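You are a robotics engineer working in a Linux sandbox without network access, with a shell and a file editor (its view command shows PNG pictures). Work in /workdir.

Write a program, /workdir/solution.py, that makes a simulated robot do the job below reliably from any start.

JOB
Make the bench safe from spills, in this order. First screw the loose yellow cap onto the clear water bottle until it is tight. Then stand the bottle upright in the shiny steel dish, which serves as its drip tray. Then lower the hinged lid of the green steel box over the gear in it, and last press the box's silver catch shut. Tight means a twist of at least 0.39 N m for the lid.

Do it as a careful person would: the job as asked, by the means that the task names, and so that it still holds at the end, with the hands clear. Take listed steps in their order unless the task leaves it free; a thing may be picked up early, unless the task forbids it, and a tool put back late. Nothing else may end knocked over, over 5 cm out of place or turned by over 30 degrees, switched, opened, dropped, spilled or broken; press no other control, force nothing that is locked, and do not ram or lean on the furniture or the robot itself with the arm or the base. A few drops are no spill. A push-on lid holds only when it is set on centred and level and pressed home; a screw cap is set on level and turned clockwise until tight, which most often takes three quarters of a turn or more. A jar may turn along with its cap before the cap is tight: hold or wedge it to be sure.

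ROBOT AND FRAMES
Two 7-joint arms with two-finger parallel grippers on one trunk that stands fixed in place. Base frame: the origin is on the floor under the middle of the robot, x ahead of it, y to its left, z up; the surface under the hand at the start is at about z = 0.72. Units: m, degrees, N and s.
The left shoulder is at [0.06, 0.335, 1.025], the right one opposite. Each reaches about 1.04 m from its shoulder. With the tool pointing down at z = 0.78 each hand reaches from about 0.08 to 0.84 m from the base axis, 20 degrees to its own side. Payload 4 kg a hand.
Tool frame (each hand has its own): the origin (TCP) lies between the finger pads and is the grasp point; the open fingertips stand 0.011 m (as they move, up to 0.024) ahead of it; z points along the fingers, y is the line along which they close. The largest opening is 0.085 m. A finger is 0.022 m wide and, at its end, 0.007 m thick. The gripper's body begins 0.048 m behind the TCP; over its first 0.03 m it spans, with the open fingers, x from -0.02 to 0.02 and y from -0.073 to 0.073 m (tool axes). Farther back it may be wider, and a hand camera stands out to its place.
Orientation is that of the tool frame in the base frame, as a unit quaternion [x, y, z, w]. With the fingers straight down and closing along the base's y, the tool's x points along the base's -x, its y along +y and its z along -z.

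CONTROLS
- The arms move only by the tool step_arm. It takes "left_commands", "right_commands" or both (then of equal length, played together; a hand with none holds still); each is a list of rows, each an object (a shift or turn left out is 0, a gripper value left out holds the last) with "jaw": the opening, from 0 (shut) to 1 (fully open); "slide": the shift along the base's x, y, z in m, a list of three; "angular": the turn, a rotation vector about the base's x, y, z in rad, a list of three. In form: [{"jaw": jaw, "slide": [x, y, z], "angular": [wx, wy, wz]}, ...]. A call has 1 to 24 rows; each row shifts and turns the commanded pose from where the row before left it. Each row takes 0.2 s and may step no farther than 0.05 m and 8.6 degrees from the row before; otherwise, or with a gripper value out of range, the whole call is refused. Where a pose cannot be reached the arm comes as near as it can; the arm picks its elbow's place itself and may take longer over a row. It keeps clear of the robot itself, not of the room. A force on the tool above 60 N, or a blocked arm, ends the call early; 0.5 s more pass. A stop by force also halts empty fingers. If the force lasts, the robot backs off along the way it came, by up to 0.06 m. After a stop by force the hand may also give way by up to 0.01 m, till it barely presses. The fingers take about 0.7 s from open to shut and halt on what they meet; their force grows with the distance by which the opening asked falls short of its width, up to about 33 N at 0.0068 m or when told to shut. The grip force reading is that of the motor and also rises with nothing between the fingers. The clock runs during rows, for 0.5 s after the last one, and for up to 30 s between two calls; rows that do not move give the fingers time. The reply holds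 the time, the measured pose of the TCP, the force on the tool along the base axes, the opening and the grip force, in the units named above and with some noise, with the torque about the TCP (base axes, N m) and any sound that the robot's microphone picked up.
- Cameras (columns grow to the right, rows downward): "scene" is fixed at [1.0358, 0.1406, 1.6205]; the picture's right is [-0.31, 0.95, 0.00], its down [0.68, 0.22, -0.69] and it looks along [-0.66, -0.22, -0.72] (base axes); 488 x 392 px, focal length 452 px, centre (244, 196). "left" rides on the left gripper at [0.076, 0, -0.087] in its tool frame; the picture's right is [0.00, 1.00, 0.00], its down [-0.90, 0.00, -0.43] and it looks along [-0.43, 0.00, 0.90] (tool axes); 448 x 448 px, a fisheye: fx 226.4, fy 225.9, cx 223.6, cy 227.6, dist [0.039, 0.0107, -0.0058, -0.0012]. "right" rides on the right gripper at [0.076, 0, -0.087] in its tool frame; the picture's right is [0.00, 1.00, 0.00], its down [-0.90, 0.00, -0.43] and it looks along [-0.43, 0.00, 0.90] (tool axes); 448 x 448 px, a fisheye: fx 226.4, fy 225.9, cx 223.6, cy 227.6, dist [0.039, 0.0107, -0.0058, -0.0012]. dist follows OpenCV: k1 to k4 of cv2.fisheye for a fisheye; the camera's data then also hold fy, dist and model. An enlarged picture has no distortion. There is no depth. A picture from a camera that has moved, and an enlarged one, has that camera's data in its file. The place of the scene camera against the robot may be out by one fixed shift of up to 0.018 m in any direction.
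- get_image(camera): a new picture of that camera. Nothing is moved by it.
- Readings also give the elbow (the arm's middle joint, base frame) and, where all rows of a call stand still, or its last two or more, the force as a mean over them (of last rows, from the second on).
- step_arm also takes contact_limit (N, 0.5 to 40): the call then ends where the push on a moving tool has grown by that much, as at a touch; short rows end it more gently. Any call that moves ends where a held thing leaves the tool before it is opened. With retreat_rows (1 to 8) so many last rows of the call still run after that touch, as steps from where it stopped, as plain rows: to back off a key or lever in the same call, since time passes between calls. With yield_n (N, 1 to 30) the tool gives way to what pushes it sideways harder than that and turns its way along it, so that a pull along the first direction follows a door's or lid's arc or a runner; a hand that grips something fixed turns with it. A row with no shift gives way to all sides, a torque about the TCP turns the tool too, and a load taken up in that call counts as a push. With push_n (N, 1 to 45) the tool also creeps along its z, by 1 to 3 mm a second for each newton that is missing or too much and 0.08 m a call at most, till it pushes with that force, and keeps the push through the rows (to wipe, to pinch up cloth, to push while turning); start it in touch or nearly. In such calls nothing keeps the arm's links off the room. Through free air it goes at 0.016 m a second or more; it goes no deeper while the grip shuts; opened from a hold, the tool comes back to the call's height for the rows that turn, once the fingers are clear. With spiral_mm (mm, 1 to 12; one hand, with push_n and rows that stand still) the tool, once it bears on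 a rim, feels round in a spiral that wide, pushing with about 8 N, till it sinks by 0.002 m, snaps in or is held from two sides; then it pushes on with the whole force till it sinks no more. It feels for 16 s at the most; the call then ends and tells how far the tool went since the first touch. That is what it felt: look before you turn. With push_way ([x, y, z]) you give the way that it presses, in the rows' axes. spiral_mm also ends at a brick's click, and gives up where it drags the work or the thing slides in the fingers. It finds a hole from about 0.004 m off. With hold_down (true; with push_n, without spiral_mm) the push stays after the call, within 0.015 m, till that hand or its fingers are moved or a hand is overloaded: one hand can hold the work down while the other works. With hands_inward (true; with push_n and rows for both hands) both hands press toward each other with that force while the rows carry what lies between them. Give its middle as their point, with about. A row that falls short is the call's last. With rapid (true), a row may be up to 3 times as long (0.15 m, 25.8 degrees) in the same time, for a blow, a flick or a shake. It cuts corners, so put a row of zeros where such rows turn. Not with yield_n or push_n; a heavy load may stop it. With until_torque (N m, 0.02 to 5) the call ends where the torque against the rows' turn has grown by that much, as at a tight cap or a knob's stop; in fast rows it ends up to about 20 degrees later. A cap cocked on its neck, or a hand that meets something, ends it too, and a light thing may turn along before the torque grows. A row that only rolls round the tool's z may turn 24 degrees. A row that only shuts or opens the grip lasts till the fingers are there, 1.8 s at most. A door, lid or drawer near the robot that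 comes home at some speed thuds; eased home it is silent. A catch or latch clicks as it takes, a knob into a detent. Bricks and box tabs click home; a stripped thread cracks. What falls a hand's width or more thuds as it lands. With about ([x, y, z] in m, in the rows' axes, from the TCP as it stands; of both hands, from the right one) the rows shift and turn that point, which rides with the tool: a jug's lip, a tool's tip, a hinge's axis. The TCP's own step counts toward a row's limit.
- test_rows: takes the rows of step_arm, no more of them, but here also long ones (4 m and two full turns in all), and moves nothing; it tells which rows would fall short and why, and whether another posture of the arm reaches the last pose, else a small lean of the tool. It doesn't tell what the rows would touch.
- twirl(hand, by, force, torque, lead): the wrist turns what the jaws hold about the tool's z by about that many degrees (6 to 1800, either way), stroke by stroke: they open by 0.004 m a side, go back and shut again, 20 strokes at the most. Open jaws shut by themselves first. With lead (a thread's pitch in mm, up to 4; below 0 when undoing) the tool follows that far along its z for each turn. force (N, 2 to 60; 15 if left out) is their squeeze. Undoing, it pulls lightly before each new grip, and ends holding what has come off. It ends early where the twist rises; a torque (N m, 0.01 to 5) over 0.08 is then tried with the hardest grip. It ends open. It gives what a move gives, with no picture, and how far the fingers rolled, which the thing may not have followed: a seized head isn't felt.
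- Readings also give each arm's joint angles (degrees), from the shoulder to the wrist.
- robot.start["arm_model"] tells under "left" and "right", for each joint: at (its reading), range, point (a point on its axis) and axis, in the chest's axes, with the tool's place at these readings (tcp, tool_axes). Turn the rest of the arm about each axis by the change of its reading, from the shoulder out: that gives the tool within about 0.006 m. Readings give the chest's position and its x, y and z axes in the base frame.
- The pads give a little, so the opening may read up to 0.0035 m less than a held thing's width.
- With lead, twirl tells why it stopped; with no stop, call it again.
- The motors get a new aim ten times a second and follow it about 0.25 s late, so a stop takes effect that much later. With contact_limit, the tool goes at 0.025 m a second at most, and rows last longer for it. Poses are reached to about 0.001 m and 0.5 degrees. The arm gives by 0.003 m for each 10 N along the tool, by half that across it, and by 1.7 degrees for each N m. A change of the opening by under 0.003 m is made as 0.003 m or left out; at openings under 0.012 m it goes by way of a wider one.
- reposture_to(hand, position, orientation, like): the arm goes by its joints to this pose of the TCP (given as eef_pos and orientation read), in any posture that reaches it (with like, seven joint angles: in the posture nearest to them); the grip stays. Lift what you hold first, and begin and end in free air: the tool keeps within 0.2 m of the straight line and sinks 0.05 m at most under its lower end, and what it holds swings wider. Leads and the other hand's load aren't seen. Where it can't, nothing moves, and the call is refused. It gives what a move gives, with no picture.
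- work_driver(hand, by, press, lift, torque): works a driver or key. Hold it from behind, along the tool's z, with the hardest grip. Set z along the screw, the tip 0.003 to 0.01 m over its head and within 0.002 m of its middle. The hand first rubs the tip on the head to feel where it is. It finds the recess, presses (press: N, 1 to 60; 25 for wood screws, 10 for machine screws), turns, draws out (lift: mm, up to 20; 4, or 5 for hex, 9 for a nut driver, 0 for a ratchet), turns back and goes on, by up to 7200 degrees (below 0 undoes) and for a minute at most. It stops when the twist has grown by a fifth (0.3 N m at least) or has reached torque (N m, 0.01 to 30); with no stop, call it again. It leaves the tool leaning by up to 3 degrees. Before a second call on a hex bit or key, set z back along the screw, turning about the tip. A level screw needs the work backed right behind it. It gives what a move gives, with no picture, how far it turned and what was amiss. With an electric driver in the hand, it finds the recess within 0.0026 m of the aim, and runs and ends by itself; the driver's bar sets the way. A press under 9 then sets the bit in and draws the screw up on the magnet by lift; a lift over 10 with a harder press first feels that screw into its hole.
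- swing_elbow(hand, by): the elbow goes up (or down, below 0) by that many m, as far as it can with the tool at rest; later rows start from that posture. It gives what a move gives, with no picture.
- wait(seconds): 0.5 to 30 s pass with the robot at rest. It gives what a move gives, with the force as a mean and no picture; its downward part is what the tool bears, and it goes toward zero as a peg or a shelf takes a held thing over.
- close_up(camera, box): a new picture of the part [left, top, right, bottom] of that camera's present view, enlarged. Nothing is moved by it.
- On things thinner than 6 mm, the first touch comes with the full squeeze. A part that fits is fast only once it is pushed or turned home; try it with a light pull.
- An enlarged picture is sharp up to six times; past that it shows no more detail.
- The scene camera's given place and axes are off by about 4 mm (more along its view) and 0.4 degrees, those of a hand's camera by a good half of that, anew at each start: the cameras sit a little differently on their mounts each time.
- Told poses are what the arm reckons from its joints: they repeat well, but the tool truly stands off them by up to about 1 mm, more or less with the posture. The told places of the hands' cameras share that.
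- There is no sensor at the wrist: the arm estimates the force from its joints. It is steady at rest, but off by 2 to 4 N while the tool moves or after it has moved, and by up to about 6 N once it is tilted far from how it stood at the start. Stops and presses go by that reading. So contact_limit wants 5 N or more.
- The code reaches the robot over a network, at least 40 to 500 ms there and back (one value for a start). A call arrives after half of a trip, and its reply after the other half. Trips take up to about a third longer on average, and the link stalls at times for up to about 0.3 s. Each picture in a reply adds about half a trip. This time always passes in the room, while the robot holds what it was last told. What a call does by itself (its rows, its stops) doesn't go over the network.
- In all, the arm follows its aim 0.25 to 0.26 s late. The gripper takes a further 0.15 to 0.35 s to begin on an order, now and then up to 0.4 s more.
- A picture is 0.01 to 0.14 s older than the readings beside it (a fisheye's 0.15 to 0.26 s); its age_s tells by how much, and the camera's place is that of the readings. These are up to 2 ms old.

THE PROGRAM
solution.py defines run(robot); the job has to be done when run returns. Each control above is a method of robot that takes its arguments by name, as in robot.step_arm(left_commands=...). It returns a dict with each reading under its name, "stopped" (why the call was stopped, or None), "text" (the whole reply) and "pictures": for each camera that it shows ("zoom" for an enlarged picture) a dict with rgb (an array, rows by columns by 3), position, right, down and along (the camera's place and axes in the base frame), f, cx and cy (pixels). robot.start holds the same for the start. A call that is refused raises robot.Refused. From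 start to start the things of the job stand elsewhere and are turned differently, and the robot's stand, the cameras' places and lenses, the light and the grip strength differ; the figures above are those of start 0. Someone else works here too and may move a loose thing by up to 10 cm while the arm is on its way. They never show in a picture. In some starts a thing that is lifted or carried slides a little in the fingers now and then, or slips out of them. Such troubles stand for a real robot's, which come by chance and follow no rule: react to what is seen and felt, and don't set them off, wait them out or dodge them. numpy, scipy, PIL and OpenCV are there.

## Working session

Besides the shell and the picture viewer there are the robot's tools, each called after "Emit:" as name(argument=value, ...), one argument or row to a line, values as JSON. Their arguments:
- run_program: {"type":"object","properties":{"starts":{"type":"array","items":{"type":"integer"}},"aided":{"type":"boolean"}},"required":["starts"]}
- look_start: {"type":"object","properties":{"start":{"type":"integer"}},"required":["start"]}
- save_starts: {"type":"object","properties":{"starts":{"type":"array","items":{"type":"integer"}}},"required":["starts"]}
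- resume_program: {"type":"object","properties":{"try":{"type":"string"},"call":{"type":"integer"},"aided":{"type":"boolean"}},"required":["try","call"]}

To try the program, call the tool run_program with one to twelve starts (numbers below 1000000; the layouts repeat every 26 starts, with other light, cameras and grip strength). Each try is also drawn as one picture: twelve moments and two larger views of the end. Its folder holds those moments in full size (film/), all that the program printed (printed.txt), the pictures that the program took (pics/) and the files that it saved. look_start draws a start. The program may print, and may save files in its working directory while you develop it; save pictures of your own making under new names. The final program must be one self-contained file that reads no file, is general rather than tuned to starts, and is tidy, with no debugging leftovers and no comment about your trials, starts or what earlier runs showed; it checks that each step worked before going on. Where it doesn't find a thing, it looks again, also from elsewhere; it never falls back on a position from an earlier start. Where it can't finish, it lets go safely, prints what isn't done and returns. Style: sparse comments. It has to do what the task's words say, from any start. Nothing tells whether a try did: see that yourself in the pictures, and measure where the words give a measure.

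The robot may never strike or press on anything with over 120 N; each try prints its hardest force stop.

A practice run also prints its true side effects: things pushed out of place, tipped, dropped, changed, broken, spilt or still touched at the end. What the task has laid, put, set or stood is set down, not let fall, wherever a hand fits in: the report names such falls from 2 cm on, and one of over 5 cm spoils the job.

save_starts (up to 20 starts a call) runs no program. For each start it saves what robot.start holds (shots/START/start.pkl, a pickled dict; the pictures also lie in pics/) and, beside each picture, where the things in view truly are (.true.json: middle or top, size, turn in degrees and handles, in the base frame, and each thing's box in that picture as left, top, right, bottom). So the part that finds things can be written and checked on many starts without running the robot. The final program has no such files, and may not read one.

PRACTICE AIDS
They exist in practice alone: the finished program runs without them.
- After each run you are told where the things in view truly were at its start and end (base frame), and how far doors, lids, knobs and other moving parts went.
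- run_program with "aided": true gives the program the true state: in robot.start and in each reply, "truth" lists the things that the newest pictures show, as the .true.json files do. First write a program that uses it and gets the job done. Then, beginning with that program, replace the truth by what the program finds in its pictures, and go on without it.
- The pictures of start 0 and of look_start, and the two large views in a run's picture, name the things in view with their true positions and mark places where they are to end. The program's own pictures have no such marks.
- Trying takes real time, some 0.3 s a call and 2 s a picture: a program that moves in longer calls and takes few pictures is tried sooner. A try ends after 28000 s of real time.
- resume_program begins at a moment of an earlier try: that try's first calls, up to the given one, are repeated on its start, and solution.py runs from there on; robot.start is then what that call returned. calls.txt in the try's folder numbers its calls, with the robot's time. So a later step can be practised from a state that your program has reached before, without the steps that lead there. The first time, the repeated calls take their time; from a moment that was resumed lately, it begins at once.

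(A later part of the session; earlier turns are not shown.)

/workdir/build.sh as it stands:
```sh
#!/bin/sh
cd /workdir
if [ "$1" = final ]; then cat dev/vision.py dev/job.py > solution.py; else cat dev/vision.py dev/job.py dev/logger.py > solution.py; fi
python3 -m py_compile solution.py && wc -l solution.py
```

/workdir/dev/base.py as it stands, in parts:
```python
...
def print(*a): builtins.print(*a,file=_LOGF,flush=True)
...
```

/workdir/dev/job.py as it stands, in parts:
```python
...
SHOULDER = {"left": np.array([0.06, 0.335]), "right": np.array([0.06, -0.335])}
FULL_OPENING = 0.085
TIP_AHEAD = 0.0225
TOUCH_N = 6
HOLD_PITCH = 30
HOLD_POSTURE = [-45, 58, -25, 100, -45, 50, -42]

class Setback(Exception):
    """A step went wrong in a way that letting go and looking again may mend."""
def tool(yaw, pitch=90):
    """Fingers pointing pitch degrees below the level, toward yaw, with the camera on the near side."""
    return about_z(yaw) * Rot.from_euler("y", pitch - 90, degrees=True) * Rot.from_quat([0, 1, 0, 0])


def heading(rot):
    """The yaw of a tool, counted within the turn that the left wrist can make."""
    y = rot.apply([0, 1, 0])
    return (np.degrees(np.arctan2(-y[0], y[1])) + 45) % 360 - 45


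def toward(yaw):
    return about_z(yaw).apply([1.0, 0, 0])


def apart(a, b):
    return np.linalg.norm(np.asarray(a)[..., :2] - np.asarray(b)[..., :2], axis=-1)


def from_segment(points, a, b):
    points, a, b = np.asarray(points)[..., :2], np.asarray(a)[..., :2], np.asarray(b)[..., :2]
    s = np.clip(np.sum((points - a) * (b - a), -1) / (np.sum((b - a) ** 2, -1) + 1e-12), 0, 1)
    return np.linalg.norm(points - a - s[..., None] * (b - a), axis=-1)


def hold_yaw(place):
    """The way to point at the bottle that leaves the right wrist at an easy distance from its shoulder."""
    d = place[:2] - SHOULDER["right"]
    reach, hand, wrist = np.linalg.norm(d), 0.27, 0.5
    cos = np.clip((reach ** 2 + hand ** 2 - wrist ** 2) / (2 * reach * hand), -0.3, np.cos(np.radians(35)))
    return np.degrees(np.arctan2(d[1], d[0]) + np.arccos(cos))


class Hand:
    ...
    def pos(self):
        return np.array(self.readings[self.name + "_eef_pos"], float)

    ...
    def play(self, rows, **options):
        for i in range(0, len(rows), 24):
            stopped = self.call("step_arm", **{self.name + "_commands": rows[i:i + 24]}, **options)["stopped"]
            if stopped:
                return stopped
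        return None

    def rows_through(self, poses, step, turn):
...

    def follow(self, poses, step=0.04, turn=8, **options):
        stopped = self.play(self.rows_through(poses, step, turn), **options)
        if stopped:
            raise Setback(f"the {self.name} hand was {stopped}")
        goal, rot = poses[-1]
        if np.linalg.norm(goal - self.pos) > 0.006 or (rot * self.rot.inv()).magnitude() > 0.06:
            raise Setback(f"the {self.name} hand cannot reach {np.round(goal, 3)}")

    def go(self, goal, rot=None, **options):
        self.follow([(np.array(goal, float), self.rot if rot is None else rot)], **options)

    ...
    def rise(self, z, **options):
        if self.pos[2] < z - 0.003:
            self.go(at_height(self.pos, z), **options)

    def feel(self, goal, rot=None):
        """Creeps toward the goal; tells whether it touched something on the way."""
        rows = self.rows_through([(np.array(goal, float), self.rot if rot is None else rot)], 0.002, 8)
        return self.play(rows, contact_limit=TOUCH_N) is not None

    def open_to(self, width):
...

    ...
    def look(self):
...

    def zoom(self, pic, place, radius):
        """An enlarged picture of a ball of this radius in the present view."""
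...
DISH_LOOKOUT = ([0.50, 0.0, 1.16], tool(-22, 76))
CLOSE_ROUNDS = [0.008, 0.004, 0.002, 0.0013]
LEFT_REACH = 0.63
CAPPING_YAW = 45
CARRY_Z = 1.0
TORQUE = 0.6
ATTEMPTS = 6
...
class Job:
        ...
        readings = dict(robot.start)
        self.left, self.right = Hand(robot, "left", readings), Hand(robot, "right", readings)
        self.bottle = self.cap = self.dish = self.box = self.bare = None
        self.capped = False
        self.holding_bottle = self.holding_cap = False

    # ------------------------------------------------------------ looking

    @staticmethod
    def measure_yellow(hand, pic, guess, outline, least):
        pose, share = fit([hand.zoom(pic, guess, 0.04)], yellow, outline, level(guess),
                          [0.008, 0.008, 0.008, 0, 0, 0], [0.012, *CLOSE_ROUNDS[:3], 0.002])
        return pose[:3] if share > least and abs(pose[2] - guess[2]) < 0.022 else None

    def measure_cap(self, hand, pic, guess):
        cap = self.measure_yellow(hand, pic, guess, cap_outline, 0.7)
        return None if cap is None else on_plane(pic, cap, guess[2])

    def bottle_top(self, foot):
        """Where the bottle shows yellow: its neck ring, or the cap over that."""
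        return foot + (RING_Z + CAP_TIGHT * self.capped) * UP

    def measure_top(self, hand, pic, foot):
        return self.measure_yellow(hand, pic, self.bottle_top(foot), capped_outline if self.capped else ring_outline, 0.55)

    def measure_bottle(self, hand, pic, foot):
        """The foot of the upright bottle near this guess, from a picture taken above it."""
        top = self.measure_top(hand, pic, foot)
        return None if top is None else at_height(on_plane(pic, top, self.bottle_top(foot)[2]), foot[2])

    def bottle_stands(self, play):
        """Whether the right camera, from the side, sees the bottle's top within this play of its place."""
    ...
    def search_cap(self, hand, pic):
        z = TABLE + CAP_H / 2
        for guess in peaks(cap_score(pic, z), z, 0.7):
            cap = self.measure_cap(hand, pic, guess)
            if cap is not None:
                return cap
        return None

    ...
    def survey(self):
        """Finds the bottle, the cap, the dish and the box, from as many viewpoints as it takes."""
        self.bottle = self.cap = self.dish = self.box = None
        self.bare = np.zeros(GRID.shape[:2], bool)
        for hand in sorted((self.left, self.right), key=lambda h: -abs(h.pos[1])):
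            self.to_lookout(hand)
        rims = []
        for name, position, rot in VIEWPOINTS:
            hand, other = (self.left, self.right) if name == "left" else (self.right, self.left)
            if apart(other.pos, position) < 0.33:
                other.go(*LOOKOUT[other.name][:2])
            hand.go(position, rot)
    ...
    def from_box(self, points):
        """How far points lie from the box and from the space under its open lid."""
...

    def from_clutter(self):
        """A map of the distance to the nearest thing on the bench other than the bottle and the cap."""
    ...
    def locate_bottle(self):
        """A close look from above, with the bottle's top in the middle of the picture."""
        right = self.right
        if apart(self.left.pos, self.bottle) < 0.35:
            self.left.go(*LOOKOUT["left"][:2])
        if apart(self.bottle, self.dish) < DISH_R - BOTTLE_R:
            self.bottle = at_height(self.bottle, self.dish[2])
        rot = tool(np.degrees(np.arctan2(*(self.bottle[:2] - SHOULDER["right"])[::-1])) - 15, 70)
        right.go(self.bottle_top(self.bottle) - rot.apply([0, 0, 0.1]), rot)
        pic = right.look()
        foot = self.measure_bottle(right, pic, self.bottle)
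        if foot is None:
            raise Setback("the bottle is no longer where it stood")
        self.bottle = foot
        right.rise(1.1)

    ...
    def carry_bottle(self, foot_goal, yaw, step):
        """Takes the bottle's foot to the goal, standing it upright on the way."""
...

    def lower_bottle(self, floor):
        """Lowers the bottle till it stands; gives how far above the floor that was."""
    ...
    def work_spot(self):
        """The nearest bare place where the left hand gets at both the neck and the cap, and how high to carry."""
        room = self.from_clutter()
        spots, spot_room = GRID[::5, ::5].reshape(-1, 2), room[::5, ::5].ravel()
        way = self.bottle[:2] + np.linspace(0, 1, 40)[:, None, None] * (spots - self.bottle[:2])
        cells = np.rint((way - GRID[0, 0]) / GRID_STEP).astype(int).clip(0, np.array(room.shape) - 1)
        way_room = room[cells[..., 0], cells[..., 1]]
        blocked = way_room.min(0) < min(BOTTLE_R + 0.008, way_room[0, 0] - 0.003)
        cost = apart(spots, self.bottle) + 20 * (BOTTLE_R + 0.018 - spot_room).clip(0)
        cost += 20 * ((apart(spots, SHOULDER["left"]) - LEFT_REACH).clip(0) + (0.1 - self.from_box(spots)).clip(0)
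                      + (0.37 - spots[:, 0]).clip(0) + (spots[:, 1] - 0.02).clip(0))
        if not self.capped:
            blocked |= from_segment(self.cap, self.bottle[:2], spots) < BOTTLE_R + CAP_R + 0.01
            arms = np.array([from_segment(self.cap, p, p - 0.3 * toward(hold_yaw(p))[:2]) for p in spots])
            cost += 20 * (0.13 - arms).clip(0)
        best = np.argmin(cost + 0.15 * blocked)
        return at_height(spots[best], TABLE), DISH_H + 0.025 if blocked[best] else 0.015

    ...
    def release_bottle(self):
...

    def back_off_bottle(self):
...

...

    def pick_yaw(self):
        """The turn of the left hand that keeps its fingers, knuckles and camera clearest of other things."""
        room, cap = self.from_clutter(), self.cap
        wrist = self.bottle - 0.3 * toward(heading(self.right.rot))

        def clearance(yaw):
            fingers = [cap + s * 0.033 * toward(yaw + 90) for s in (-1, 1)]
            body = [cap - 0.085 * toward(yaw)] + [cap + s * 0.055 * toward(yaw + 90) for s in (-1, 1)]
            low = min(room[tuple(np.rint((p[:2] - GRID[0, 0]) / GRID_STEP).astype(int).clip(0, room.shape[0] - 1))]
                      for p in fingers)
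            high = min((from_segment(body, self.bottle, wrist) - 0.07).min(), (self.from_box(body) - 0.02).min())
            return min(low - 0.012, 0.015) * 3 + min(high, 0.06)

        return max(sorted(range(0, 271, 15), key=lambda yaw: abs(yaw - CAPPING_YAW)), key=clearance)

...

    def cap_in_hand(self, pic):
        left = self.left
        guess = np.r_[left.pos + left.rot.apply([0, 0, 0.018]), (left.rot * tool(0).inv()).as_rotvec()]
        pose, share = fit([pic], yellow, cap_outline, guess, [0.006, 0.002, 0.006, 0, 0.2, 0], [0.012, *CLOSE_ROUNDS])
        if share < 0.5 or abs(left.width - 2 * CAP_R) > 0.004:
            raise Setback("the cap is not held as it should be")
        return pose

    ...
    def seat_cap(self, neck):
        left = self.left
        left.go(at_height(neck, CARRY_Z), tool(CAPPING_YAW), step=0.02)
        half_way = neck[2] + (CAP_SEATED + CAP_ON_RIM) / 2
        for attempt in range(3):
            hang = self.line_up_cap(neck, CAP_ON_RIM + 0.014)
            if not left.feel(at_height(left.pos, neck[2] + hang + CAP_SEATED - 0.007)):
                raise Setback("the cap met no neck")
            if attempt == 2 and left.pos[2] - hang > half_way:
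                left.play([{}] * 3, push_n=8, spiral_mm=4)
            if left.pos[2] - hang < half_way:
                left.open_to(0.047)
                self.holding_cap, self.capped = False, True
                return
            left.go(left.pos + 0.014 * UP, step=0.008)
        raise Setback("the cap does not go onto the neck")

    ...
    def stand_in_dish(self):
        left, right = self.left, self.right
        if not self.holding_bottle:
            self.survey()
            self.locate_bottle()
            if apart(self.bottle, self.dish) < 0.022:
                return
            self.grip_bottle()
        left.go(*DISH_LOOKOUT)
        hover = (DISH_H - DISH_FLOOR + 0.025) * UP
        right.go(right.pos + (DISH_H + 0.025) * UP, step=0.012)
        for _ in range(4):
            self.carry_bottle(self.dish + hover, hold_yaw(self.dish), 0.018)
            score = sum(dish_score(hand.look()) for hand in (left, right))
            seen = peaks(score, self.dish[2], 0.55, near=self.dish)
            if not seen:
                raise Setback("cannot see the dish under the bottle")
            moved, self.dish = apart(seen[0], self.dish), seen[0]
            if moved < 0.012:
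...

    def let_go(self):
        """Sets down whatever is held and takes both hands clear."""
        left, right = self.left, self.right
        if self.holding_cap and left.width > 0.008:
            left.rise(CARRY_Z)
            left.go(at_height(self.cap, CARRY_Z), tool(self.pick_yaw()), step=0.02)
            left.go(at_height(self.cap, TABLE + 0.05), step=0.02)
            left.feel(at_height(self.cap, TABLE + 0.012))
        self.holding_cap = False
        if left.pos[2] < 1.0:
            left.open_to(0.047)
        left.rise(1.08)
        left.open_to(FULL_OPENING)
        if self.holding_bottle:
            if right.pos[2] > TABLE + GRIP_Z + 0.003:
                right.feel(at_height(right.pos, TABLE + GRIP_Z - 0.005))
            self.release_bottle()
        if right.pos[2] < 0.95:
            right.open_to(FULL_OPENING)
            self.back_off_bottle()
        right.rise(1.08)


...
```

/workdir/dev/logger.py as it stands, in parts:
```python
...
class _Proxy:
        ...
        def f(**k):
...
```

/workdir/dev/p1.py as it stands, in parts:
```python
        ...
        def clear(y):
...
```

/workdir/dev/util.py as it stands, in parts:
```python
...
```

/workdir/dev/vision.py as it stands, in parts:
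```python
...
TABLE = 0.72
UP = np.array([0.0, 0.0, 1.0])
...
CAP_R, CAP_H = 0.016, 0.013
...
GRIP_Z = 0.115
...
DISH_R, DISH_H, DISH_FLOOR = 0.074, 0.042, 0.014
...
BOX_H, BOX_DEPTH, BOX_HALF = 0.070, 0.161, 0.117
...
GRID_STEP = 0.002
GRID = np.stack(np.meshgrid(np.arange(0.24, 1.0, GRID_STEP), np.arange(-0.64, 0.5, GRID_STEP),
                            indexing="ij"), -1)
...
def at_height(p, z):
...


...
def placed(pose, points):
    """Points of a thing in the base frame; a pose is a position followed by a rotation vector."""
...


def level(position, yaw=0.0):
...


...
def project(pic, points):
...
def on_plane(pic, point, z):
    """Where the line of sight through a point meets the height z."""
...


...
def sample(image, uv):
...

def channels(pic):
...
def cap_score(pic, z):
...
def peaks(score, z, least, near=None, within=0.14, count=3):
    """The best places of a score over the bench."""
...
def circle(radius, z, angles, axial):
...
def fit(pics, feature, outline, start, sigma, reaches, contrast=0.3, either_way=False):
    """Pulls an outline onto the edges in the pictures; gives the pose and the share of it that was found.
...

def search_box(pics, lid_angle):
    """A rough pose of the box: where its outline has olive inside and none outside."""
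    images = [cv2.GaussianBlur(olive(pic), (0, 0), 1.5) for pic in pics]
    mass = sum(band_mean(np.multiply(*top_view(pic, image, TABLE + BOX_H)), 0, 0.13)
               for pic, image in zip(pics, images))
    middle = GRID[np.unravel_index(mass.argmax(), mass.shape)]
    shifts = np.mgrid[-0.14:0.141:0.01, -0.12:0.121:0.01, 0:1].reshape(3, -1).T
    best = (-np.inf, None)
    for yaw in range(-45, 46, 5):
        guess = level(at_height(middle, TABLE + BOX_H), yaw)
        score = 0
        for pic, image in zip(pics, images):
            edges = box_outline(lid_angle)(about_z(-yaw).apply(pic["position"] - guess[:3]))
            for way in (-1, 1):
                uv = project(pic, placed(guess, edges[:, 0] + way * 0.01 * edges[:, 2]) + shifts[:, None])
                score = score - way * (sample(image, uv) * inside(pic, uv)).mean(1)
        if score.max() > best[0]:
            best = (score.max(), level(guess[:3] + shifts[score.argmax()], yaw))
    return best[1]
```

View /workdir/pics/a.png

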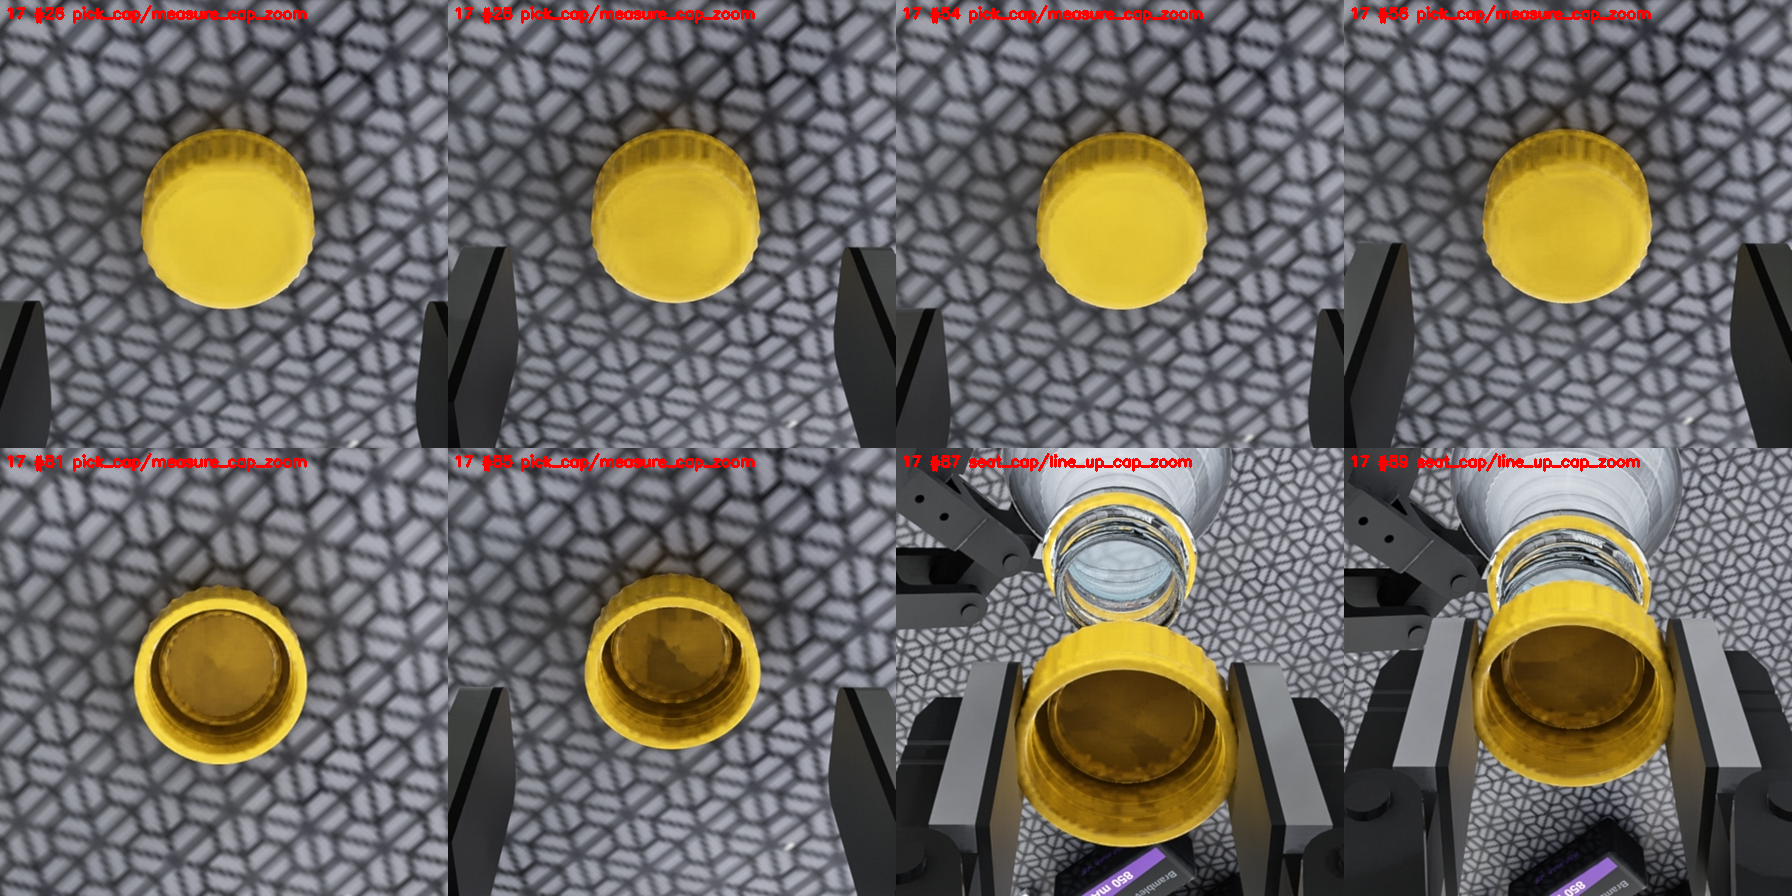

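```bash
cd /workdir; python3 - <<'E'
s=open('dev/vision.py').read()
s=s.replace('''def search_box(pics, lid_angle):''','''def looks_hollow(pic, cap):
    """Whether a cap that lies flat is dark inside its rim all round, as it is with the open side up."""
    angles = np.radians(np.arange(0, 360, 10))
    rings = np.array([circle(r, CAP_H / 2, angles, 0)[:, 0] for r in np.arange(0.004, 0.0161, 0.0005)])
    shade = sample(channels(pic)[0], project(pic, cap + rings))
    return np.mean(shade[:-8].min(0) < 0.72 * shade[-8:].max(0)) > 0.7


def search_box(pics, lid_angle):''')
open('dev/vision.py','w').write(s)

s=open('dev/job.py').read()
s=s.replace('''    def follow(self, poses, step=0.04, turn=8, **options):
        stopped = self.play(self.rows_through(poses, step, turn), **options)
        if stopped:
            raise Setback(f"the {self.name} hand was {stopped}")
        goal, rot = poses[-1]
        if np.linalg.norm(goal - self.pos) > 0.006 or (rot * self.rot.inv()).magnitude() > 0.06:
            raise Setback(f"the {self.name} hand cannot reach {np.round(goal, 3)}")
''','''    def follow(self, poses, step=0.04, turn=8):
        goal, rot = poses[-1]
        for way in (poses, poses[-1:]):
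            stopped = self.play(self.rows_through(way, step, turn))
            if stopped:
                raise Setback(f"the {self.name} hand was {stopped}")
            if np.linalg.norm(goal - self.pos) < 0.005 and (rot * self.rot.inv()).magnitude() < 0.06:
                return
        raise Setback(f"the {self.name} hand cannot reach {np.round(goal, 3)}")
''')
s=s.replace('''def hold_yaw(place):''','''def bearing(v):
    return np.degrees(np.arctan2(v[1], v[0]))


def cells(points):
    index = np.rint((points[..., :2] - GRID[0, 0]) / GRID_STEP).astype(int).clip(0, np.array(GRID.shape[:2]) - 1)
    return index[..., 0], index[..., 1]


def hold_yaw(place):''')
s=s.replace("return np.degrees(np.arctan2(d[1], d[0]) + np.arccos(cos))","return bearing(d) + np.degrees(np.arccos(cos))")
s=s.replace('''tool(np.degrees(np.arctan2(*(self.bottle[:2] - SHOULDER["right"])[::-1])) - 15, 70)''','''tool(bearing(self.bottle[:2] - SHOULDER["right"]) - 15, 70)''')
s=s.replace('''        cells = np.rint((way - GRID[0, 0]) / GRID_STEP).astype(int).clip(0, np.array(room.shape) - 1)
        way_room = room[cells[..., 0], cells[..., 1]]
''','''        way_room = room[cells(way)]
''')
s=s.replace('''HOLD_PITCH = 30
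''','''# Balls (x, y, z, radius in the tool frame) that fill the half-open hand: fingers, knuckles, body, camera, wrist.
HAND_BALLS = np.array([[0, -0.031, 0.01, 0.013], [0, 0.031, 0.01, 0.013], [0, -0.045, -0.05, 0.025],
                       [0, 0.045, -0.05, 0.025], [0, 0, -0.11, 0.045], [0.072, 0, -0.095, 0.03],
                       [0, 0, -0.2, 0.05], [0, 0, -0.28, 0.06]])
HOLD_PITCH = 30
''')
a=s.index("    @staticmethod\n    def measure_yellow"); b=s.index("    def bottle_top(self")
s=s[:a]+'''    def measure_cap(self, hand, pic, guess):
        """The cap near the guess: its middle, the bearing of its axis if it stands on edge, and if it lies right."""
        pic = hand.zoom(pic, guess, 0.04)
        flat = on_plane(pic, guess, TABLE + CAP_H / 2)
        pose, share = fit([pic], yellow, cap_outline, level(flat), LOOSE, ALL_ROUNDS)
        if share > 0.8 and abs(pose[2] - flat[2]) < 0.022:
            return on_plane(pic, pose[:3], flat[2]), None, not looks_hollow(pic, pose[:3])
        upright = on_plane(pic, guess, TABLE + CAP_R)
        turns = [Rot.from_euler("yz", [90, bearing(pic["position"] - upright) + yaw], degrees=True)
                 for yaw in range(-75, 76, 30)]
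        pose, share = max((fit([pic], yellow, cap_outline, np.r_[upright, turn.as_rotvec()],
                               [0.004, 0.008, 0.008, 0.3, 0, 0], ALL_ROUNDS) for turn in turns), key=lambda f: f[1])
        if share > 0.8:
            return on_plane(pic, pose[:3], upright[2]), bearing(Rot.from_rotvec(pose[3:]).apply(UP)), False
        return None, None, False

'''+s[b:]
s=s.replace('''        return self.measure_yellow(hand, pic, self.bottle_top(foot), capped_outline if self.capped else ring_outline, 0.55)
''','''        top, outline = self.bottle_top(foot), capped_outline if self.capped else ring_outline
        pose, share = fit([hand.zoom(pic, top, 0.04)], yellow, outline, level(top), LOOSE, ALL_ROUNDS)
        return pose[:3] if share > 0.55 and abs(pose[2] - top[2]) < 0.022 else None
''')
s=s.replace('''CLOSE_ROUNDS = [0.008, 0.004, 0.002, 0.0013]
''','''CLOSE_ROUNDS = [0.008, 0.004, 0.002, 0.0013]
ALL_ROUNDS = [0.012, 0.008, 0.004, 0.002, 0.002]
LOOSE = [0.008, 0.008, 0.008, 0, 0, 0]
''')
s=s.replace('''        for guess in peaks(cap_score(pic, z), z, 0.7):
            cap = self.measure_cap(hand, pic, guess)
''','''        for guess in peaks(cap_score(pic, z), z, 0.3):
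            cap = self.measure_cap(hand, pic, guess)[0]
''')
a=s.index("    def pick_yaw(self"); b=s.index("    def cap_in_hand(self")
s=s[:a]+'''    def clearest(self, yaws, pitch, liked):
        """The turn of the left hand at the cap that keeps it clearest of other things."""
        room = self.from_clutter()
        wrist = self.bottle - 0.3 * toward(heading(self.right.rot))
        lid = [placed(self.box, [0.025, s * BOX_HALF, 0]) for s in (-1, 1)]

        def clearance(yaw):
            balls = self.cap + tool(yaw, pitch).apply(HAND_BALLS[:, :3] - [0, 0, TIP_AHEAD])
            things = [(room[cells(balls)], 0.045), (self.from_box(balls), BOX_H), (from_segment(balls, *lid) - 0.03, 0.25),
                      (from_segment(balls, self.bottle, wrist) - 0.045, 0.26)]
            gaps = [np.maximum(beside, balls[:, 2] - TABLE - height) - HAND_BALLS[:, 3] for beside, height in things]
            return min(np.min(gaps), 0.012) + 0.1 * min(np.min(gaps[1:]), 0.04) - 1e-5 * abs(yaw - liked)

        return tool(max(yaws, key=clearance), pitch)

    def look_at_cap(self, height, rot):
        left = self.left
        left.go(at_height(self.cap, TABLE + height), rot)
        cap, axis, lies_right = self.measure_cap(left, left.look(), self.cap)
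        if cap is None:
            raise Setback("the cap is no longer where it lay")
        self.cap = cap
        return axis, lies_right

    def shut_on_cap(self):
        self.left.open_to(0)
        if abs(self.left.width - 2 * CAP_R) > 0.004:
            raise Setback("the fingers missed the cap")
        self.holding_cap = True

    def tip_cap(self, axis):
        """Turns the cap by a quarter about the line of the grip: from flat onto its edge, or from there down flat."""
        left, flat = self.left, axis is None
        yaws = range(0, 271, 15) if flat else [(axis + half + 45) % 360 - 45 for half in (0, 180)]
        first, second = self.clearest(yaws, 55, TIPPING_YAW), self.clearest(range(90, 226, 15), 145, TIPPING_YAW)
        # The cap is taken just inside the corner of the pads that is lowest while it lies flat.
        hold = [0.011 if flat else -0.011, 0, TIP_AHEAD] + 0.005 * (first if flat else second).inv().apply(UP)
        grip = self.cap - first.apply(hold)
        left.rise(CARRY_Z)
        left.go(at_height(grip, CARRY_Z), first)
        left.go(grip + 0.035 * UP)
        left.feel(grip, first)
        self.shut_on_cap()
        left.go(grip + 0.035 * UP, step=0.01)
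        self.cap = at_height(self.cap, TABLE + (CAP_R if flat else CAP_H / 2))
        rest = self.cap - second.apply(hold)
        left.go(rest + 0.025 * UP, second, turn=6)
        left.feel(rest - 0.008 * UP, second)
        left.open_to(0.04)
        self.holding_cap = False
        left.rise(TABLE + 0.12, step=0.015)
        left.go(at_height(self.cap, CARRY_Z), tool(heading(second)))

    def pick_cap(self):
        left = self.left
        for _ in range(6):
            left.open_to(0.052)
            rot = self.clearest(range(0, 271, 15), 90, CAPPING_YAW)
            left.go(at_height(self.cap, CARRY_Z), rot)
            self.look_at_cap(0.15, rot)
            axis, lies_right = self.look_at_cap(0.075, rot)
            if lies_right:
                break
            self.tip_cap(axis)
        else:
            raise Setback("cannot turn the cap open side down")
        self.look_at_cap(0.05, rot)
        left.go(at_height(self.cap, TABLE + 0.045), rot)
        if not left.feel(at_height(self.cap, TABLE + 0.012), rot) or left.pos[2] > TABLE + 0.026:
            raise Setback("the fingers did not come down on the bench around the cap")
        left.go(at_height(self.cap, left.pos[2] + 0.004), rot)
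        self.shut_on_cap()
        left.rise(CARRY_Z, step=0.02)

'''+s[b:]
s=s.replace("CAPPING_YAW = 45\n","CAPPING_YAW, TIPPING_YAW = 45, 150\n")
s=s.replace("tool(self.pick_yaw()), step=0.02)","self.clearest(range(0, 271, 15), 90, CAPPING_YAW), step=0.02)")
open('dev/job.py','w').write(s)
E
./build.sh; grep -n "" runs/020_start17/calls.txt | sed -n 128,133p
```

```text
1172 solution.py
128:128 213.0 s step_arm
129:129 215.1 s step_arm
130:130 217.1 s step_arm
131:131 229.0 s reposture_to
132:132 237.2 s reposture_to
133:133 238.2 s step_arm
```

Emit:
resume_program(
  try="020_start17",
  call=130,
  aided=true,
)

```text
start 17: the program ran to its end; ended at 328 s after 71 calls; force stops 0; side effects: water bottle is still touched; picture: runs/021_start17/film.png
truly, at the start (base frame, m): water bottle middle [0.45, -0.163, 0.826], turned 118.0 degrees; steel parts dish middle [0.574, -0.362, 0.741], turned -96.0 degrees; battery box lid middle [0.596, 0.251, 0.87], turned to 105.0 degrees (shut 0.0, open 105.0); battery box catch middle [0.403, 0.246, 0.799], turned to 90.0 degrees (shut 0.0, open 90.0); lid middle [0.47, 0.0, 0.726], turned -90.0 degrees; purple flight battery middle [0.651, 0.032, 0.733], turned -4.0 degrees; dual charger current roller middle [0.502, 0.262, 0.754], turned to -0.0 degrees (shut 0.0, open 360.0); green steel battery box middle [0.484, 0.25, 0.757], turned -90.0 degrees; black dual charger middle [0.488, 0.3, 0.739], turned -90.0 degrees; orange flight battery middle [0.651, 0.098, 0.733], turned 1.0 degrees; power bank middle [0.492, 0.19, 0.731], turned -90.0 degrees
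truly, at the end (base frame, m): water bottle middle [0.453, -0.161, 1.07], turned 117.0 degrees; steel parts dish middle [0.574, -0.362, 0.741], turned -96.0 degrees; battery box lid middle [0.596, 0.251, 0.87], turned to 105.0 degrees (shut 0.0, open 105.0); battery box catch middle [0.403, 0.246, 0.799], turned to 90.0 degrees (shut 0.0, open 90.0); lid middle [0.466, 0.003, 0.726], turned -179.0 degrees; purple flight battery middle [0.651, 0.032, 0.733], turned -4.0 degrees; power bank middle [0.492, 0.19, 0.731], turned -90.0 degrees; orange flight battery middle [0.651, 0.098, 0.733], turned 1.0 degrees; green steel battery box middle [0.484, 0.25, 0.757], turned -90.0 degrees; dual charger current roller middle [0.502, 0.262, 0.754], turned to -0.0 degrees (shut 0.0, open 360.0); green flight battery middle [0.651, 0.162, 0.733], turned -2.0 degrees; purple battery lead middle [0.731, 0.033, 0.728]; blue flight battery middle [0.651, 0.228, 0.733], turned 3.0 degrees; black dual charger middle [0.488, 0.3, 0.739], turned -90.0 degrees; orange battery lead middle [0.731, 0.106, 0.728]; green battery lead middle [0.724, 0.166, 0.728]
truly, parts that move: battery box lid turns from 0 (shut) to 105 (open) degrees: 105 at the start, 105 to 105 on the way, 105 at the end; battery box catch turns from 0 (shut) to 90 (open) degrees: 90 at the start, 90 to 90 on the way, 90 at the end; dual charger current roller turns from 0 (shut) to 360 (open) degrees: -0 at the start, -0 to -0 on the way, -0 at the end; dual charger start key slides from 0 (shut) to 2 (open) mm: -0 at the start, -0 to -0 on the way, -0 at the end; dual charger store key slides from 0 (shut) to 2 (open) mm: -0 at the start, -0 to -0 on the way, -0 at the end
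Trying to screw the cap on: the left hand cannot reach [0.469 0.003 1.   ]
Letting go: the left hand cannot reach [0.468 0.004 1.08 ]
Trying to screw the cap on: it found no way there; nothing moved
Letting go: the left hand cannot reach [0.467 0.004 1.08 ]
Trying to screw the cap on: it found no way there; nothing moved
Letting go: the left hand cannot reach [0.466 0.006 1.08 ]
Trying to screw the cap on: it found no way there; nothing moved
Letting go: the left hand cannot reach [0.467 0.005 1.08 ]
Trying to screw the cap on: it found no way there; nothing moved
Letting go: the left hand cannot reach [0.466 0.006 1.08 ]
Trying to screw the cap on: it found no way there; nothing moved
Letting go: the left hand cannot reach [0.465 0.007 1.08 ]
Not done: screw the cap on; stand the bottle in the dish; lower the box's lid; press the catch shut
```

```bash
cd /workdir; sed 's/step_arm //' runs/021_start17/dev.txt | tail -n +28 | head -70 | cut -c1-220; cat dev/kin.py | head -40
```

```text
FIT grip_bottle/bottle_stands/measure_top 15 yellow [ 0.4543 -0.1583  0.9194] d [ 1.1  1.2 -0.1] rot [0. 0. 0.] q 0.84
CALL 31 grip_bottle right t 278.1 [0.4534, -0.16, 0.8351] w 0.0851 F [1.5, -0.1, 2.3] j [-25, 60, -27, 95, -32, 65, -40] 
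CALL 32 grip_bottle/shut_on_bottle right t 280.3 [0.4532, -0.1605, 0.8354] w 0.06 F [1.8, -0.3, 2.1] j [-26, 59, -27, 95, -32, 65, -40] 
FIT grip_bottle/shut_on_bottle/measure_label 17 green [ 0.4558 -0.1637  0.8332] d [ 2.6 -3.2 -2.2] rot [0. 0. 0.] q 0.90
CALL 35 measure_neck left t 287.2 [0.4579, -0.0906, 1.0197] w 0.0851 F [1.2, -0.6, -0.5] j [56, 41, 24, 54, -17, 89, -45] 
CALL 36 measure_neck left t 288.9 [0.4532, -0.1624, 0.9986] w 0.0851 F [1.1, 1.0, 0.4] j [61, 50, 31, 41, -23, 93, -87] 
FIT measure_neck 19 yellow [ 0.4532 -0.163   0.9172] d [ 0.  -2.5 -2.3] rot [0. 0. 0.] q 0.90
CALL 39 measure_neck left t 295.2 [0.4535, -0.1596, 1.001] w 0.0851 F [1.2, 0.0, -0.5] j [51, 48, -1, 41, 1, 90, 84] 
FIT measure_neck 21 yellow [ 0.4523 -0.1582  0.9168] d [-0.9  2.3 -2.7] rot [0. 0. 0.] q 0.88
CALL 42 pick_cap left t 297.5 [0.4533, -0.1596, 1.0016] w 0.0521 F [1.3, 0.3, 0.4] j [51, 48, -1, 41, 1, 91, 84] 
CALL 43 pick_cap left t 299.3 [0.4647, 0.0066, 1.0004] w 0.0521 F [-0.2, 0.8, 0.9] j [37, 31, -3, 74, 1, 76, 96] 
CALL 44 pick_cap/look_at_cap left t 300.9 [0.4667, 0.0074, 0.8694] w 0.0521 F [-0.3, 1.2, 1.6] j [37, 38, -2, 86, 1, 56, 95] 
FIT pick_cap/look_at_cap/measure_cap 23 yellow [0.4647 0.0029 0.7305] d [-0.9 -3.5  4. ] rot [0. 0. 0.] q 1.00
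CALL 47 pick_cap/look_at_cap left t 302.9 [0.4653, 0.0031, 0.7951] w 0.0521 F [1.2, 1.2, 0.4] j [38, 45, -1, 90, 1, 45, 96] 
FIT pick_cap/look_at_cap/measure_cap 25 yellow [0.4648 0.0029 0.7291] d [-0.7 -0.9  2.6] rot [0. 0. 0.] q 1.00
CALL 50 pick_cap/tip_cap left t 305.9 [0.4648, 0.003, 0.9998] w 0.0521 F [0.5, 1.1, -0.3] j [38, 31, -1, 74, 0, 75, 96] 
CALL 51 pick_cap/tip_cap left t 310.2 [0.4674, 0.0037, 0.9989] w 0.0521 F [1.8, 1.3, -0.9] j [40, 55, 0, 34, 3, 117, 5] EXTRA ['left hand out of reach, approached as far as the arm can: row 16 (row 16: joint 6 at its end
CALL 52 pick_cap/tip_cap left t 311.2 [0.4682, 0.004, 0.9989] w 0.0521 F [0.7, 1.3, -0.3] j [40, 55, 0, 34, 2, 118, 4] EXTRA ['left hand out of reach, approached as far as the arm can: row 1 (row 1: joint 6 at its end (1
PRINT Trying to screw the cap on: the left hand cannot reach [0.469 0.003 1.   ]
CALL 53 let_go left t 312.5 [0.4681, 0.0039, 0.9988] w 0.0471 F [0.7, 1.4, -0.3] j [40, 55, 0, 34, 2, 118, 4] 
CALL 54 let_go left t 313.5 [0.4674, 0.0041, 1.0048] w 0.0471 F [0.6, 0.6, -1.9] j [39, 54, -3, 34, 4, 118, 3] EXTRA ['left hand out of reach, approached as far as the arm can: row 1 (row 1: joint 6 at its end (1 is at t
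CALL 55 let_go left t 314.6 [0.4676, 0.0039, 1.0076] w 0.0471 F [0.6, 1.2, -1.1] j [40, 54, 1, 34, 2, 117, 4] EXTRA ['left hand out of reach, approached as far as the arm can: row 1 (row 1: joint 6 at its end (1 is at th
PRINT Letting go: the left hand cannot reach [0.468 0.004 1.08 ]
CALL 56 survey/to_lookout right t 316.8 [0.4527, -0.1597, 1.0798] w 0.06 F [0.9, 0.5, -5.1] j [-28, 36, -31, 86, -37, 89, -60] 
REFUSED 57 reposture_to it found no way there; nothing moved
PRINT Trying to screw the cap on: it found no way there; nothing moved
CALL 58 let_go left t 318.0 [0.4666, 0.0051, 1.0104] w 0.0471 F [0.4, 1.1, -2.0] j [40, 53, 1, 34, 2, 118, 4] EXTRA ['left hand out of reach, approached as far as the arm can: row 1 (row 1: joint 6 at its end (1 is at th
CALL 59 let_go left t 319.0 [0.4665, 0.0055, 1.014] w 0.0471 F [1.0, 1.5, -0.1] j [41, 53, 5, 35, -1, 117, 6] EXTRA ['left hand out of reach, approached as far as the arm can: row 1 (row 1: joint 6 at its end (1 is at th
PRINT Letting go: the left hand cannot reach [0.467 0.004 1.08 ]
REFUSED 60 reposture_to it found no way there; nothing moved
PRINT Trying to screw the cap on: it found no way there; nothing moved
CALL 61 let_go left t 320.3 [0.4665, 0.0055, 1.0187] w 0.0471 F [1.6, 0.6, 0.1] j [41, 52, 5, 35, -1, 117, 6] EXTRA ['left hand out of reach, approached as far as the arm can: row 1 (row 1: joint 6 at its end (1 is at th
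CALL 62 let_go left t 321.3 [0.4666, 0.0053, 1.0227] w 0.0471 F [1.4, 0.5, -0.4] j [41, 52, 5, 35, -1, 117, 6] EXTRA ['left hand out of reach, approached as far as the arm can: row 1 (row 1: joint 6 at its end (1 is at t
PRINT Letting go: the left hand cannot reach [0.466 0.006 1.08 ]
REFUSED 63 reposture_to it found no way there; nothing moved
PRINT Trying to screw the cap on: it found no way there; nothing moved
CALL 64 let_go left t 322.6 [0.4658, 0.0064, 1.0264] w 0.0471 F [0.7, 0.7, -1.3] j [41, 51, 5, 34, -1, 118, 6] EXTRA ['left hand out of reach, approached as far as the arm can: row 1 (row 1: joint 6 at its end (1 is at t
CALL 65 let_go left t 323.5 [0.4656, 0.0061, 1.029] w 0.0471 F [1.2, 1.4, -1.7] j [41, 51, 5, 35, -1, 117, 6] EXTRA ['left hand out of reach, approached as far as the arm can: row 1 (row 1: joint 6 at its end (1 is at th
PRINT Letting go: the left hand cannot reach [0.467 0.005 1.08 ]
REFUSED 66 reposture_to it found no way there; nothing moved
PRINT Trying to screw the cap on: it found no way there; nothing moved
CALL 67 let_go left t 324.8 [0.4645, 0.0073, 1.0319] w 0.0471 F [0.2, 1.6, -2.2] j [41, 50, 5, 35, -1, 118, 6] EXTRA ['left hand out of reach, approached as far as the arm can: row 1 (row 1: joint 6 at its end (1 is at t
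CALL 68 let_go left t 325.8 [0.4651, 0.0073, 1.0343] w 0.0471 F [2.2, 1.0, -1.7] j [41, 51, 5, 34, -1, 118, 6] EXTRA ['left hand out of reach, approached as far as the arm can: row 1 (row 1: joint 6 at its end (1 is at t
PRINT Letting go: the left hand cannot reach [0.466 0.006 1.08 ]
REFUSED 69 reposture_to it found no way there; nothing moved
PRINT Trying to screw the cap on: it found no way there; nothing moved
CALL 70 let_go left t 327.1 [0.464, 0.0079, 1.0372] w 0.0471 F [0.7, 1.7, -1.8] j [41, 50, 5, 35, -1, 117, 6] EXTRA ['left hand out of reach, approached as far as the arm can: row 1 (row 1: joint 6 at its end (1 is at th
CALL 71 let_go left t 328.0 [0.4642, 0.008, 1.0384] w 0.0471 F [0.6, 1.5, 0.2] j [41, 50, 5, 35, -1, 118, 6] EXTRA ['left hand out of reach, approached as far as the arm can: row 1 (row 1: joint 6 at its end (1 is at the
PRINT Letting go: the left hand cannot reach [0.465 0.007 1.08 ]
PRINT Not done: screw the cap on; stand the bottle in the dish; lower the box's lid; press the catch shut
from util import *
import pickle
st=pickle.load(open('/workdir/shots/0/start.pkl','rb'))
def rodr(a,t):
    K=np.array([[0,-a[2],a[1]],[a[2],0,-a[0]],[-a[1],a[0],0]]); return np.eye(3)+np.sin(t)*K+(1-np.cos(t))*K@K
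class Arm:
    def __init__(s,h):
        m=st['arm_model'][h]; s.at=np.radians(m['at']); s.rg=np.radians(m['range']); s.pt=np.array(m['point']); s.ax=np.array(m['axis']); s.ax/=np.linalg.norm(s.ax,axis=1)[:,None]
        s.tcp=np.array(m['tcp']); s.R=np.array(m['tool_axes']).T; s.c=np.array(st['chest position'])
    def fk(s,q):
        R=np.eye(3);t=np.zeros(3);P=[];A=[]
        for i in range(7):
            P.append(R@s.pt[i]+t+s.c);A.append(R@s.ax[i])
            Ri=rodr(s.ax[i],q[i]-s.at[i]); t=t+R@(s.pt[i]-Ri@s.pt[i]); R=R@Ri
        return R@s.tcp+t+s.c,R@s.R,np.array(P),np.array(A)
    def ik(s,p,R,q,it=60):
        q=q.copy(); mid=s.rg.mean(1); half=(s.rg[:,1]-s.rg[:,0])/2
        for k in range(it):
            x,Q,P,A=s.fk(q); e=np.r_[p-x,0.3*Rot.from_matrix(R@Q.T).as_rotvec()]
            J=np.r_[np.cross(A,x-P).T,0.3*A.T]; Ji=J.T@np.linalg.inv(J@J.T+1e-4*np.eye(6))
            g=-((q-mid)/half)**5*0.3
            d=Ji@e+((np.eye(7)-Ji@J)@g if k<it-8 else 0); d*=min(1,0.3/(np.abs(d).max()+1e-9))
            q=np.clip(q+d,s.rg[:,0],s.rg[:,1])
        x,Q,P,A=s.fk(q)
        return q,np.linalg.norm(p-x)+0.3*Rot.from_matrix(R@Q.T).magnitude(),P
def side(yaw,pitch): return Rot.from_euler('z',yaw,degrees=True)*Rot.from_euler('y',pitch-90,degrees=True)*DOWN
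if __name__=='__main__':
    A=Arm('right')
    x,Q,P,_=A.fk(np.radians([-23.4, 39.9, -53.9, 120.6, 122.3, 44.6, 61.6])); print(x,Rot.from_matrix(Q@side(0,40).as_matrix().T).magnitude())
    q0=np.radians([-23.4, 39.9, -53.9, 120.6, 122.3, 44.6, 61.6])
    for pitch in [20,35]:
      for pos in [(0.366,-0.247),(0.41,-0.06),(0.47,-0.43),(0.56,-0.15),(0.68,-0.015),(0.68,-0.33),(0.83,-0.19)]:
        for yaw in [0,30,60,90,110]:
            q,e,P=A.ik(np.array([*pos,0.83]),side(yaw,pitch).as_matrix(),q0)
            print(pitch,pos,yaw,np.round(np.degrees(q)),round(e,3),'elbow',np.round(P[3],2),'wrist',np.round(P[5],2))
```

```bash
cd /workdir; python3 - <<'E'
s=open('dev/job.py').read()
s=s.replace('''        left.go(at_height(grip, CARRY_Z), first)
        left.go(grip + 0.035 * UP)
''','''        left.follow([(at_height(grip, CARRY_Z), tool(heading(first))), (grip + 0.06 * UP, tool(heading(first))),
                     (grip + 0.035 * UP, first)])
''')
s=s.replace('''        left.rise(TABLE + 0.12, step=0.015)
        left.go(at_height(self.cap, CARRY_Z), tool(heading(second)))
''','''        left.rise(TABLE + 0.07, step=0.015)
        left.follow([(at_height(self.cap, z), tool(heading(second))) for z in (TABLE + 0.11, CARRY_Z)])
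''')
a=s.index("    def let_go(self")
s=s[:a]+'''    def free_left(self):
        """Sets the cap back down if it is held, and takes the left hand clear."""
        left = self.left
        if self.holding_cap and left.width > 0.008:
            if apart(left.pos, self.cap) > 0.04:
                left.rise(CARRY_Z)
                left.go(at_height(self.cap, CARRY_Z), self.clearest(ALL_YAWS, 90, CAPPING_YAW), step=0.02)
            left.go(at_height(left.pos, min(left.pos[2], TABLE + 0.06)), step=0.02)
            left.feel(at_height(left.pos, TABLE + 0.005))
        self.holding_cap = False
        if left.pos[2] < 1.02:
            left.open_to(max(left.width, 0.047))
            left.play(left.rows_through([(left.pos - left.rot.apply([0, 0, 0.06]), left.rot)], 0.015, 8))
        left.go(at_height(left.pos, 1.08), tool(heading(left.rot), 85))
        left.open_to(FULL_OPENING)

    def free_right(self):
        """Stands the bottle back where it last stood if it is held, and takes the right hand clear."""
        right = self.right
        if self.holding_bottle and right.width > 0.05:
            if apart(right.pos, self.bottle) > 0.015:
                right.rise(TABLE + GRIP_Z + OVER_RIM, step=0.012)
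                self.carry_bottle(at_height(self.bottle, TABLE + OVER_RIM), hold_yaw(self.bottle), 0.018)
            self.lower_bottle(self.bottle)
            self.release_bottle()
        self.holding_bottle = False
        if right.pos[2] < 0.98:
            right.open_to(FULL_OPENING)
            self.back_off_bottle()
        right.rise(1.08)


def attempt(robot, what, action):
    try:
        action()
        return True
    except (Setback, robot.Refused) as trouble:
        print(f"Trying to {what}: {trouble}")
        return False


def run(robot):
    job = Job(robot)
    steps = [("screw the cap on", job.screw_cap_on), ("stand the bottle in the dish", job.stand_in_dish),
             ("lower the box's lid", job.lower_lid), ("press the catch shut", job.shut_catch)]
    for number, (what, step) in enumerate(steps):
        for _ in range(ATTEMPTS):
            if attempt(robot, what, step):
                break
            attempt(robot, "take the left hand clear", job.free_left)
            attempt(robot, "take the right hand clear", job.free_right)
        else:
            print("Not done: " + "; ".join(name for name, _ in steps[number:]))
            return
    print("Done: the bottle is capped and in its dish, the box is shut and latched.")
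'''
s=s.replace("range(0, 271, 15)","ALL_YAWS")
s=s.replace("CARRY_Z = 1.0\n","ALL_YAWS = range(0, 271, 15)\nCARRY_Z = 1.0\nOVER_RIM = DISH_H + 0.025\n")
s=s.replace("DISH_H + 0.025 if blocked","OVER_RIM if blocked").replace("(DISH_H - DISH_FLOOR + 0.025) * UP","(OVER_RIM - DISH_FLOOR) * UP").replace("right.pos + (DISH_H + 0.025) * UP","right.pos + OVER_RIM * UP")
s=s.replace('''        for attempt in range(3):
            hang''','''        for last in (False, False, True):
            hang''').replace("if attempt == 2 and left.pos","if last and left.pos")
s=s.replace('''        self.bottle = self.cap = self.dish = self.box = None
        self.bare = np.zeros''','''        if self.holding_bottle:
            raise Setback("the right hand still holds the bottle")
        self.bottle = self.cap = self.dish = self.box = None
        self.bare = np.zeros''')
open('dev/job.py','w').write(s)
E
./build.sh
```

```text
1189 solution.py
```

Emit:
resume_program(
  try="020_start17",
  call=130,
  aided=true,
)

```text
start 17: the program ran to its end; ended at 569 s after 171 calls; force stops 0; side effects: none; picture: runs/022_start17/film.png
truly, at the start (base frame, m): water bottle middle [0.45, -0.163, 0.826], turned 118.0 degrees; steel parts dish middle [0.574, -0.362, 0.741], turned -96.0 degrees; battery box lid middle [0.596, 0.251, 0.87], turned to 105.0 degrees (shut 0.0, open 105.0); battery box catch middle [0.403, 0.246, 0.799], turned to 90.0 degrees (shut 0.0, open 90.0); lid middle [0.47, 0.0, 0.726], turned -90.0 degrees; purple flight battery middle [0.651, 0.032, 0.733], turned -4.0 degrees; dual charger current roller middle [0.502, 0.262, 0.754], turned to -0.0 degrees (shut 0.0, open 360.0); green steel battery box middle [0.484, 0.25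, 0.757], turned -90.0 degrees; black dual charger middle [0.488, 0.3, 0.739], turned -90.0 degrees; orange flight battery middle [0.651, 0.098, 0.733], turned 1.0 degrees; power bank middle [0.492, 0.19, 0.731], turned -90.0 degrees
truly, at the end (base frame, m): water bottle middle [0.574, -0.36, 0.84], turned 79.0 degrees; steel parts dish middle [0.574, -0.362, 0.741], turned -96.0 degrees; battery box lid middle [0.488, 0.252, 0.792], turned to -0.0 degrees (shut 0.0, open 105.0); battery box catch middle [0.407, 0.251, 0.799], turned to -0.0 degrees (shut 0.0, open 90.0); lid middle [0.574, -0.36, 0.944], turned 18.0 degrees; green steel battery box middle [0.484, 0.251, 0.757], turned -90.0 degrees; hex key middle [0.65, -0.48, 0.722], turned 0.0 degrees; kitchen scale middle [0.43, -0.6, 0.729], turned -90.0 degrees; pliers middle [0.617, -0.632, 0.728], turned -85.0 degrees; cross screwdriver middle [0.705, -0.58, 0.735], turned -92.0 degrees; blue flight battery middle [0.651, 0.228, 0.733], turned 3.0 degrees; sponge middle [0.635, 0.35, 0.736]; green flight battery middle [0.651, 0.162, 0.733], turned -2.0 degrees; nut driver middle [0.75, -0.585, 0.735], turned -87.0 degrees; mug middle [0.635, 0.46, 0.767], turned 30.0 degrees; kitchen scale tare button middle [0.344, -0.655, 0.739], slid to -0.0 (shut 0.0, open 0.002)
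truly, parts that move: battery box lid turns from 0 (shut) to 105 (open) degrees: 105 at the start, -0 to 105 on the way, -0 at the end; battery box catch turns from 0 (shut) to 90 (open) degrees: 90 at the start, -0 to 90 on the way, -0 at the end; dual charger current roller turns from 0 (shut) to 360 (open) degrees: -0 at the start, -0 to -0 on the way, -0 at the end; dual charger start key slides from 0 (shut) to 2 (open) mm: -0 at the start, -0 to -0 on the way, -0 at the end; dual charger store key slides from 0 (shut) to 2 (open) mm: -0 at the start, -0 to -0 on the way, -0 at the end; kitchen scale tare button slides from 0 (shut) to 2 (open) mm: -0 at the start, -0 to -0 on the way, -0 at the end; power station switch turns from -18 (shut) to 18 (open) degrees: -18 at the start, -18 to -18 on the way, -18 at the end
Done: the bottle is capped and in its dish, the box is shut and latched.
```

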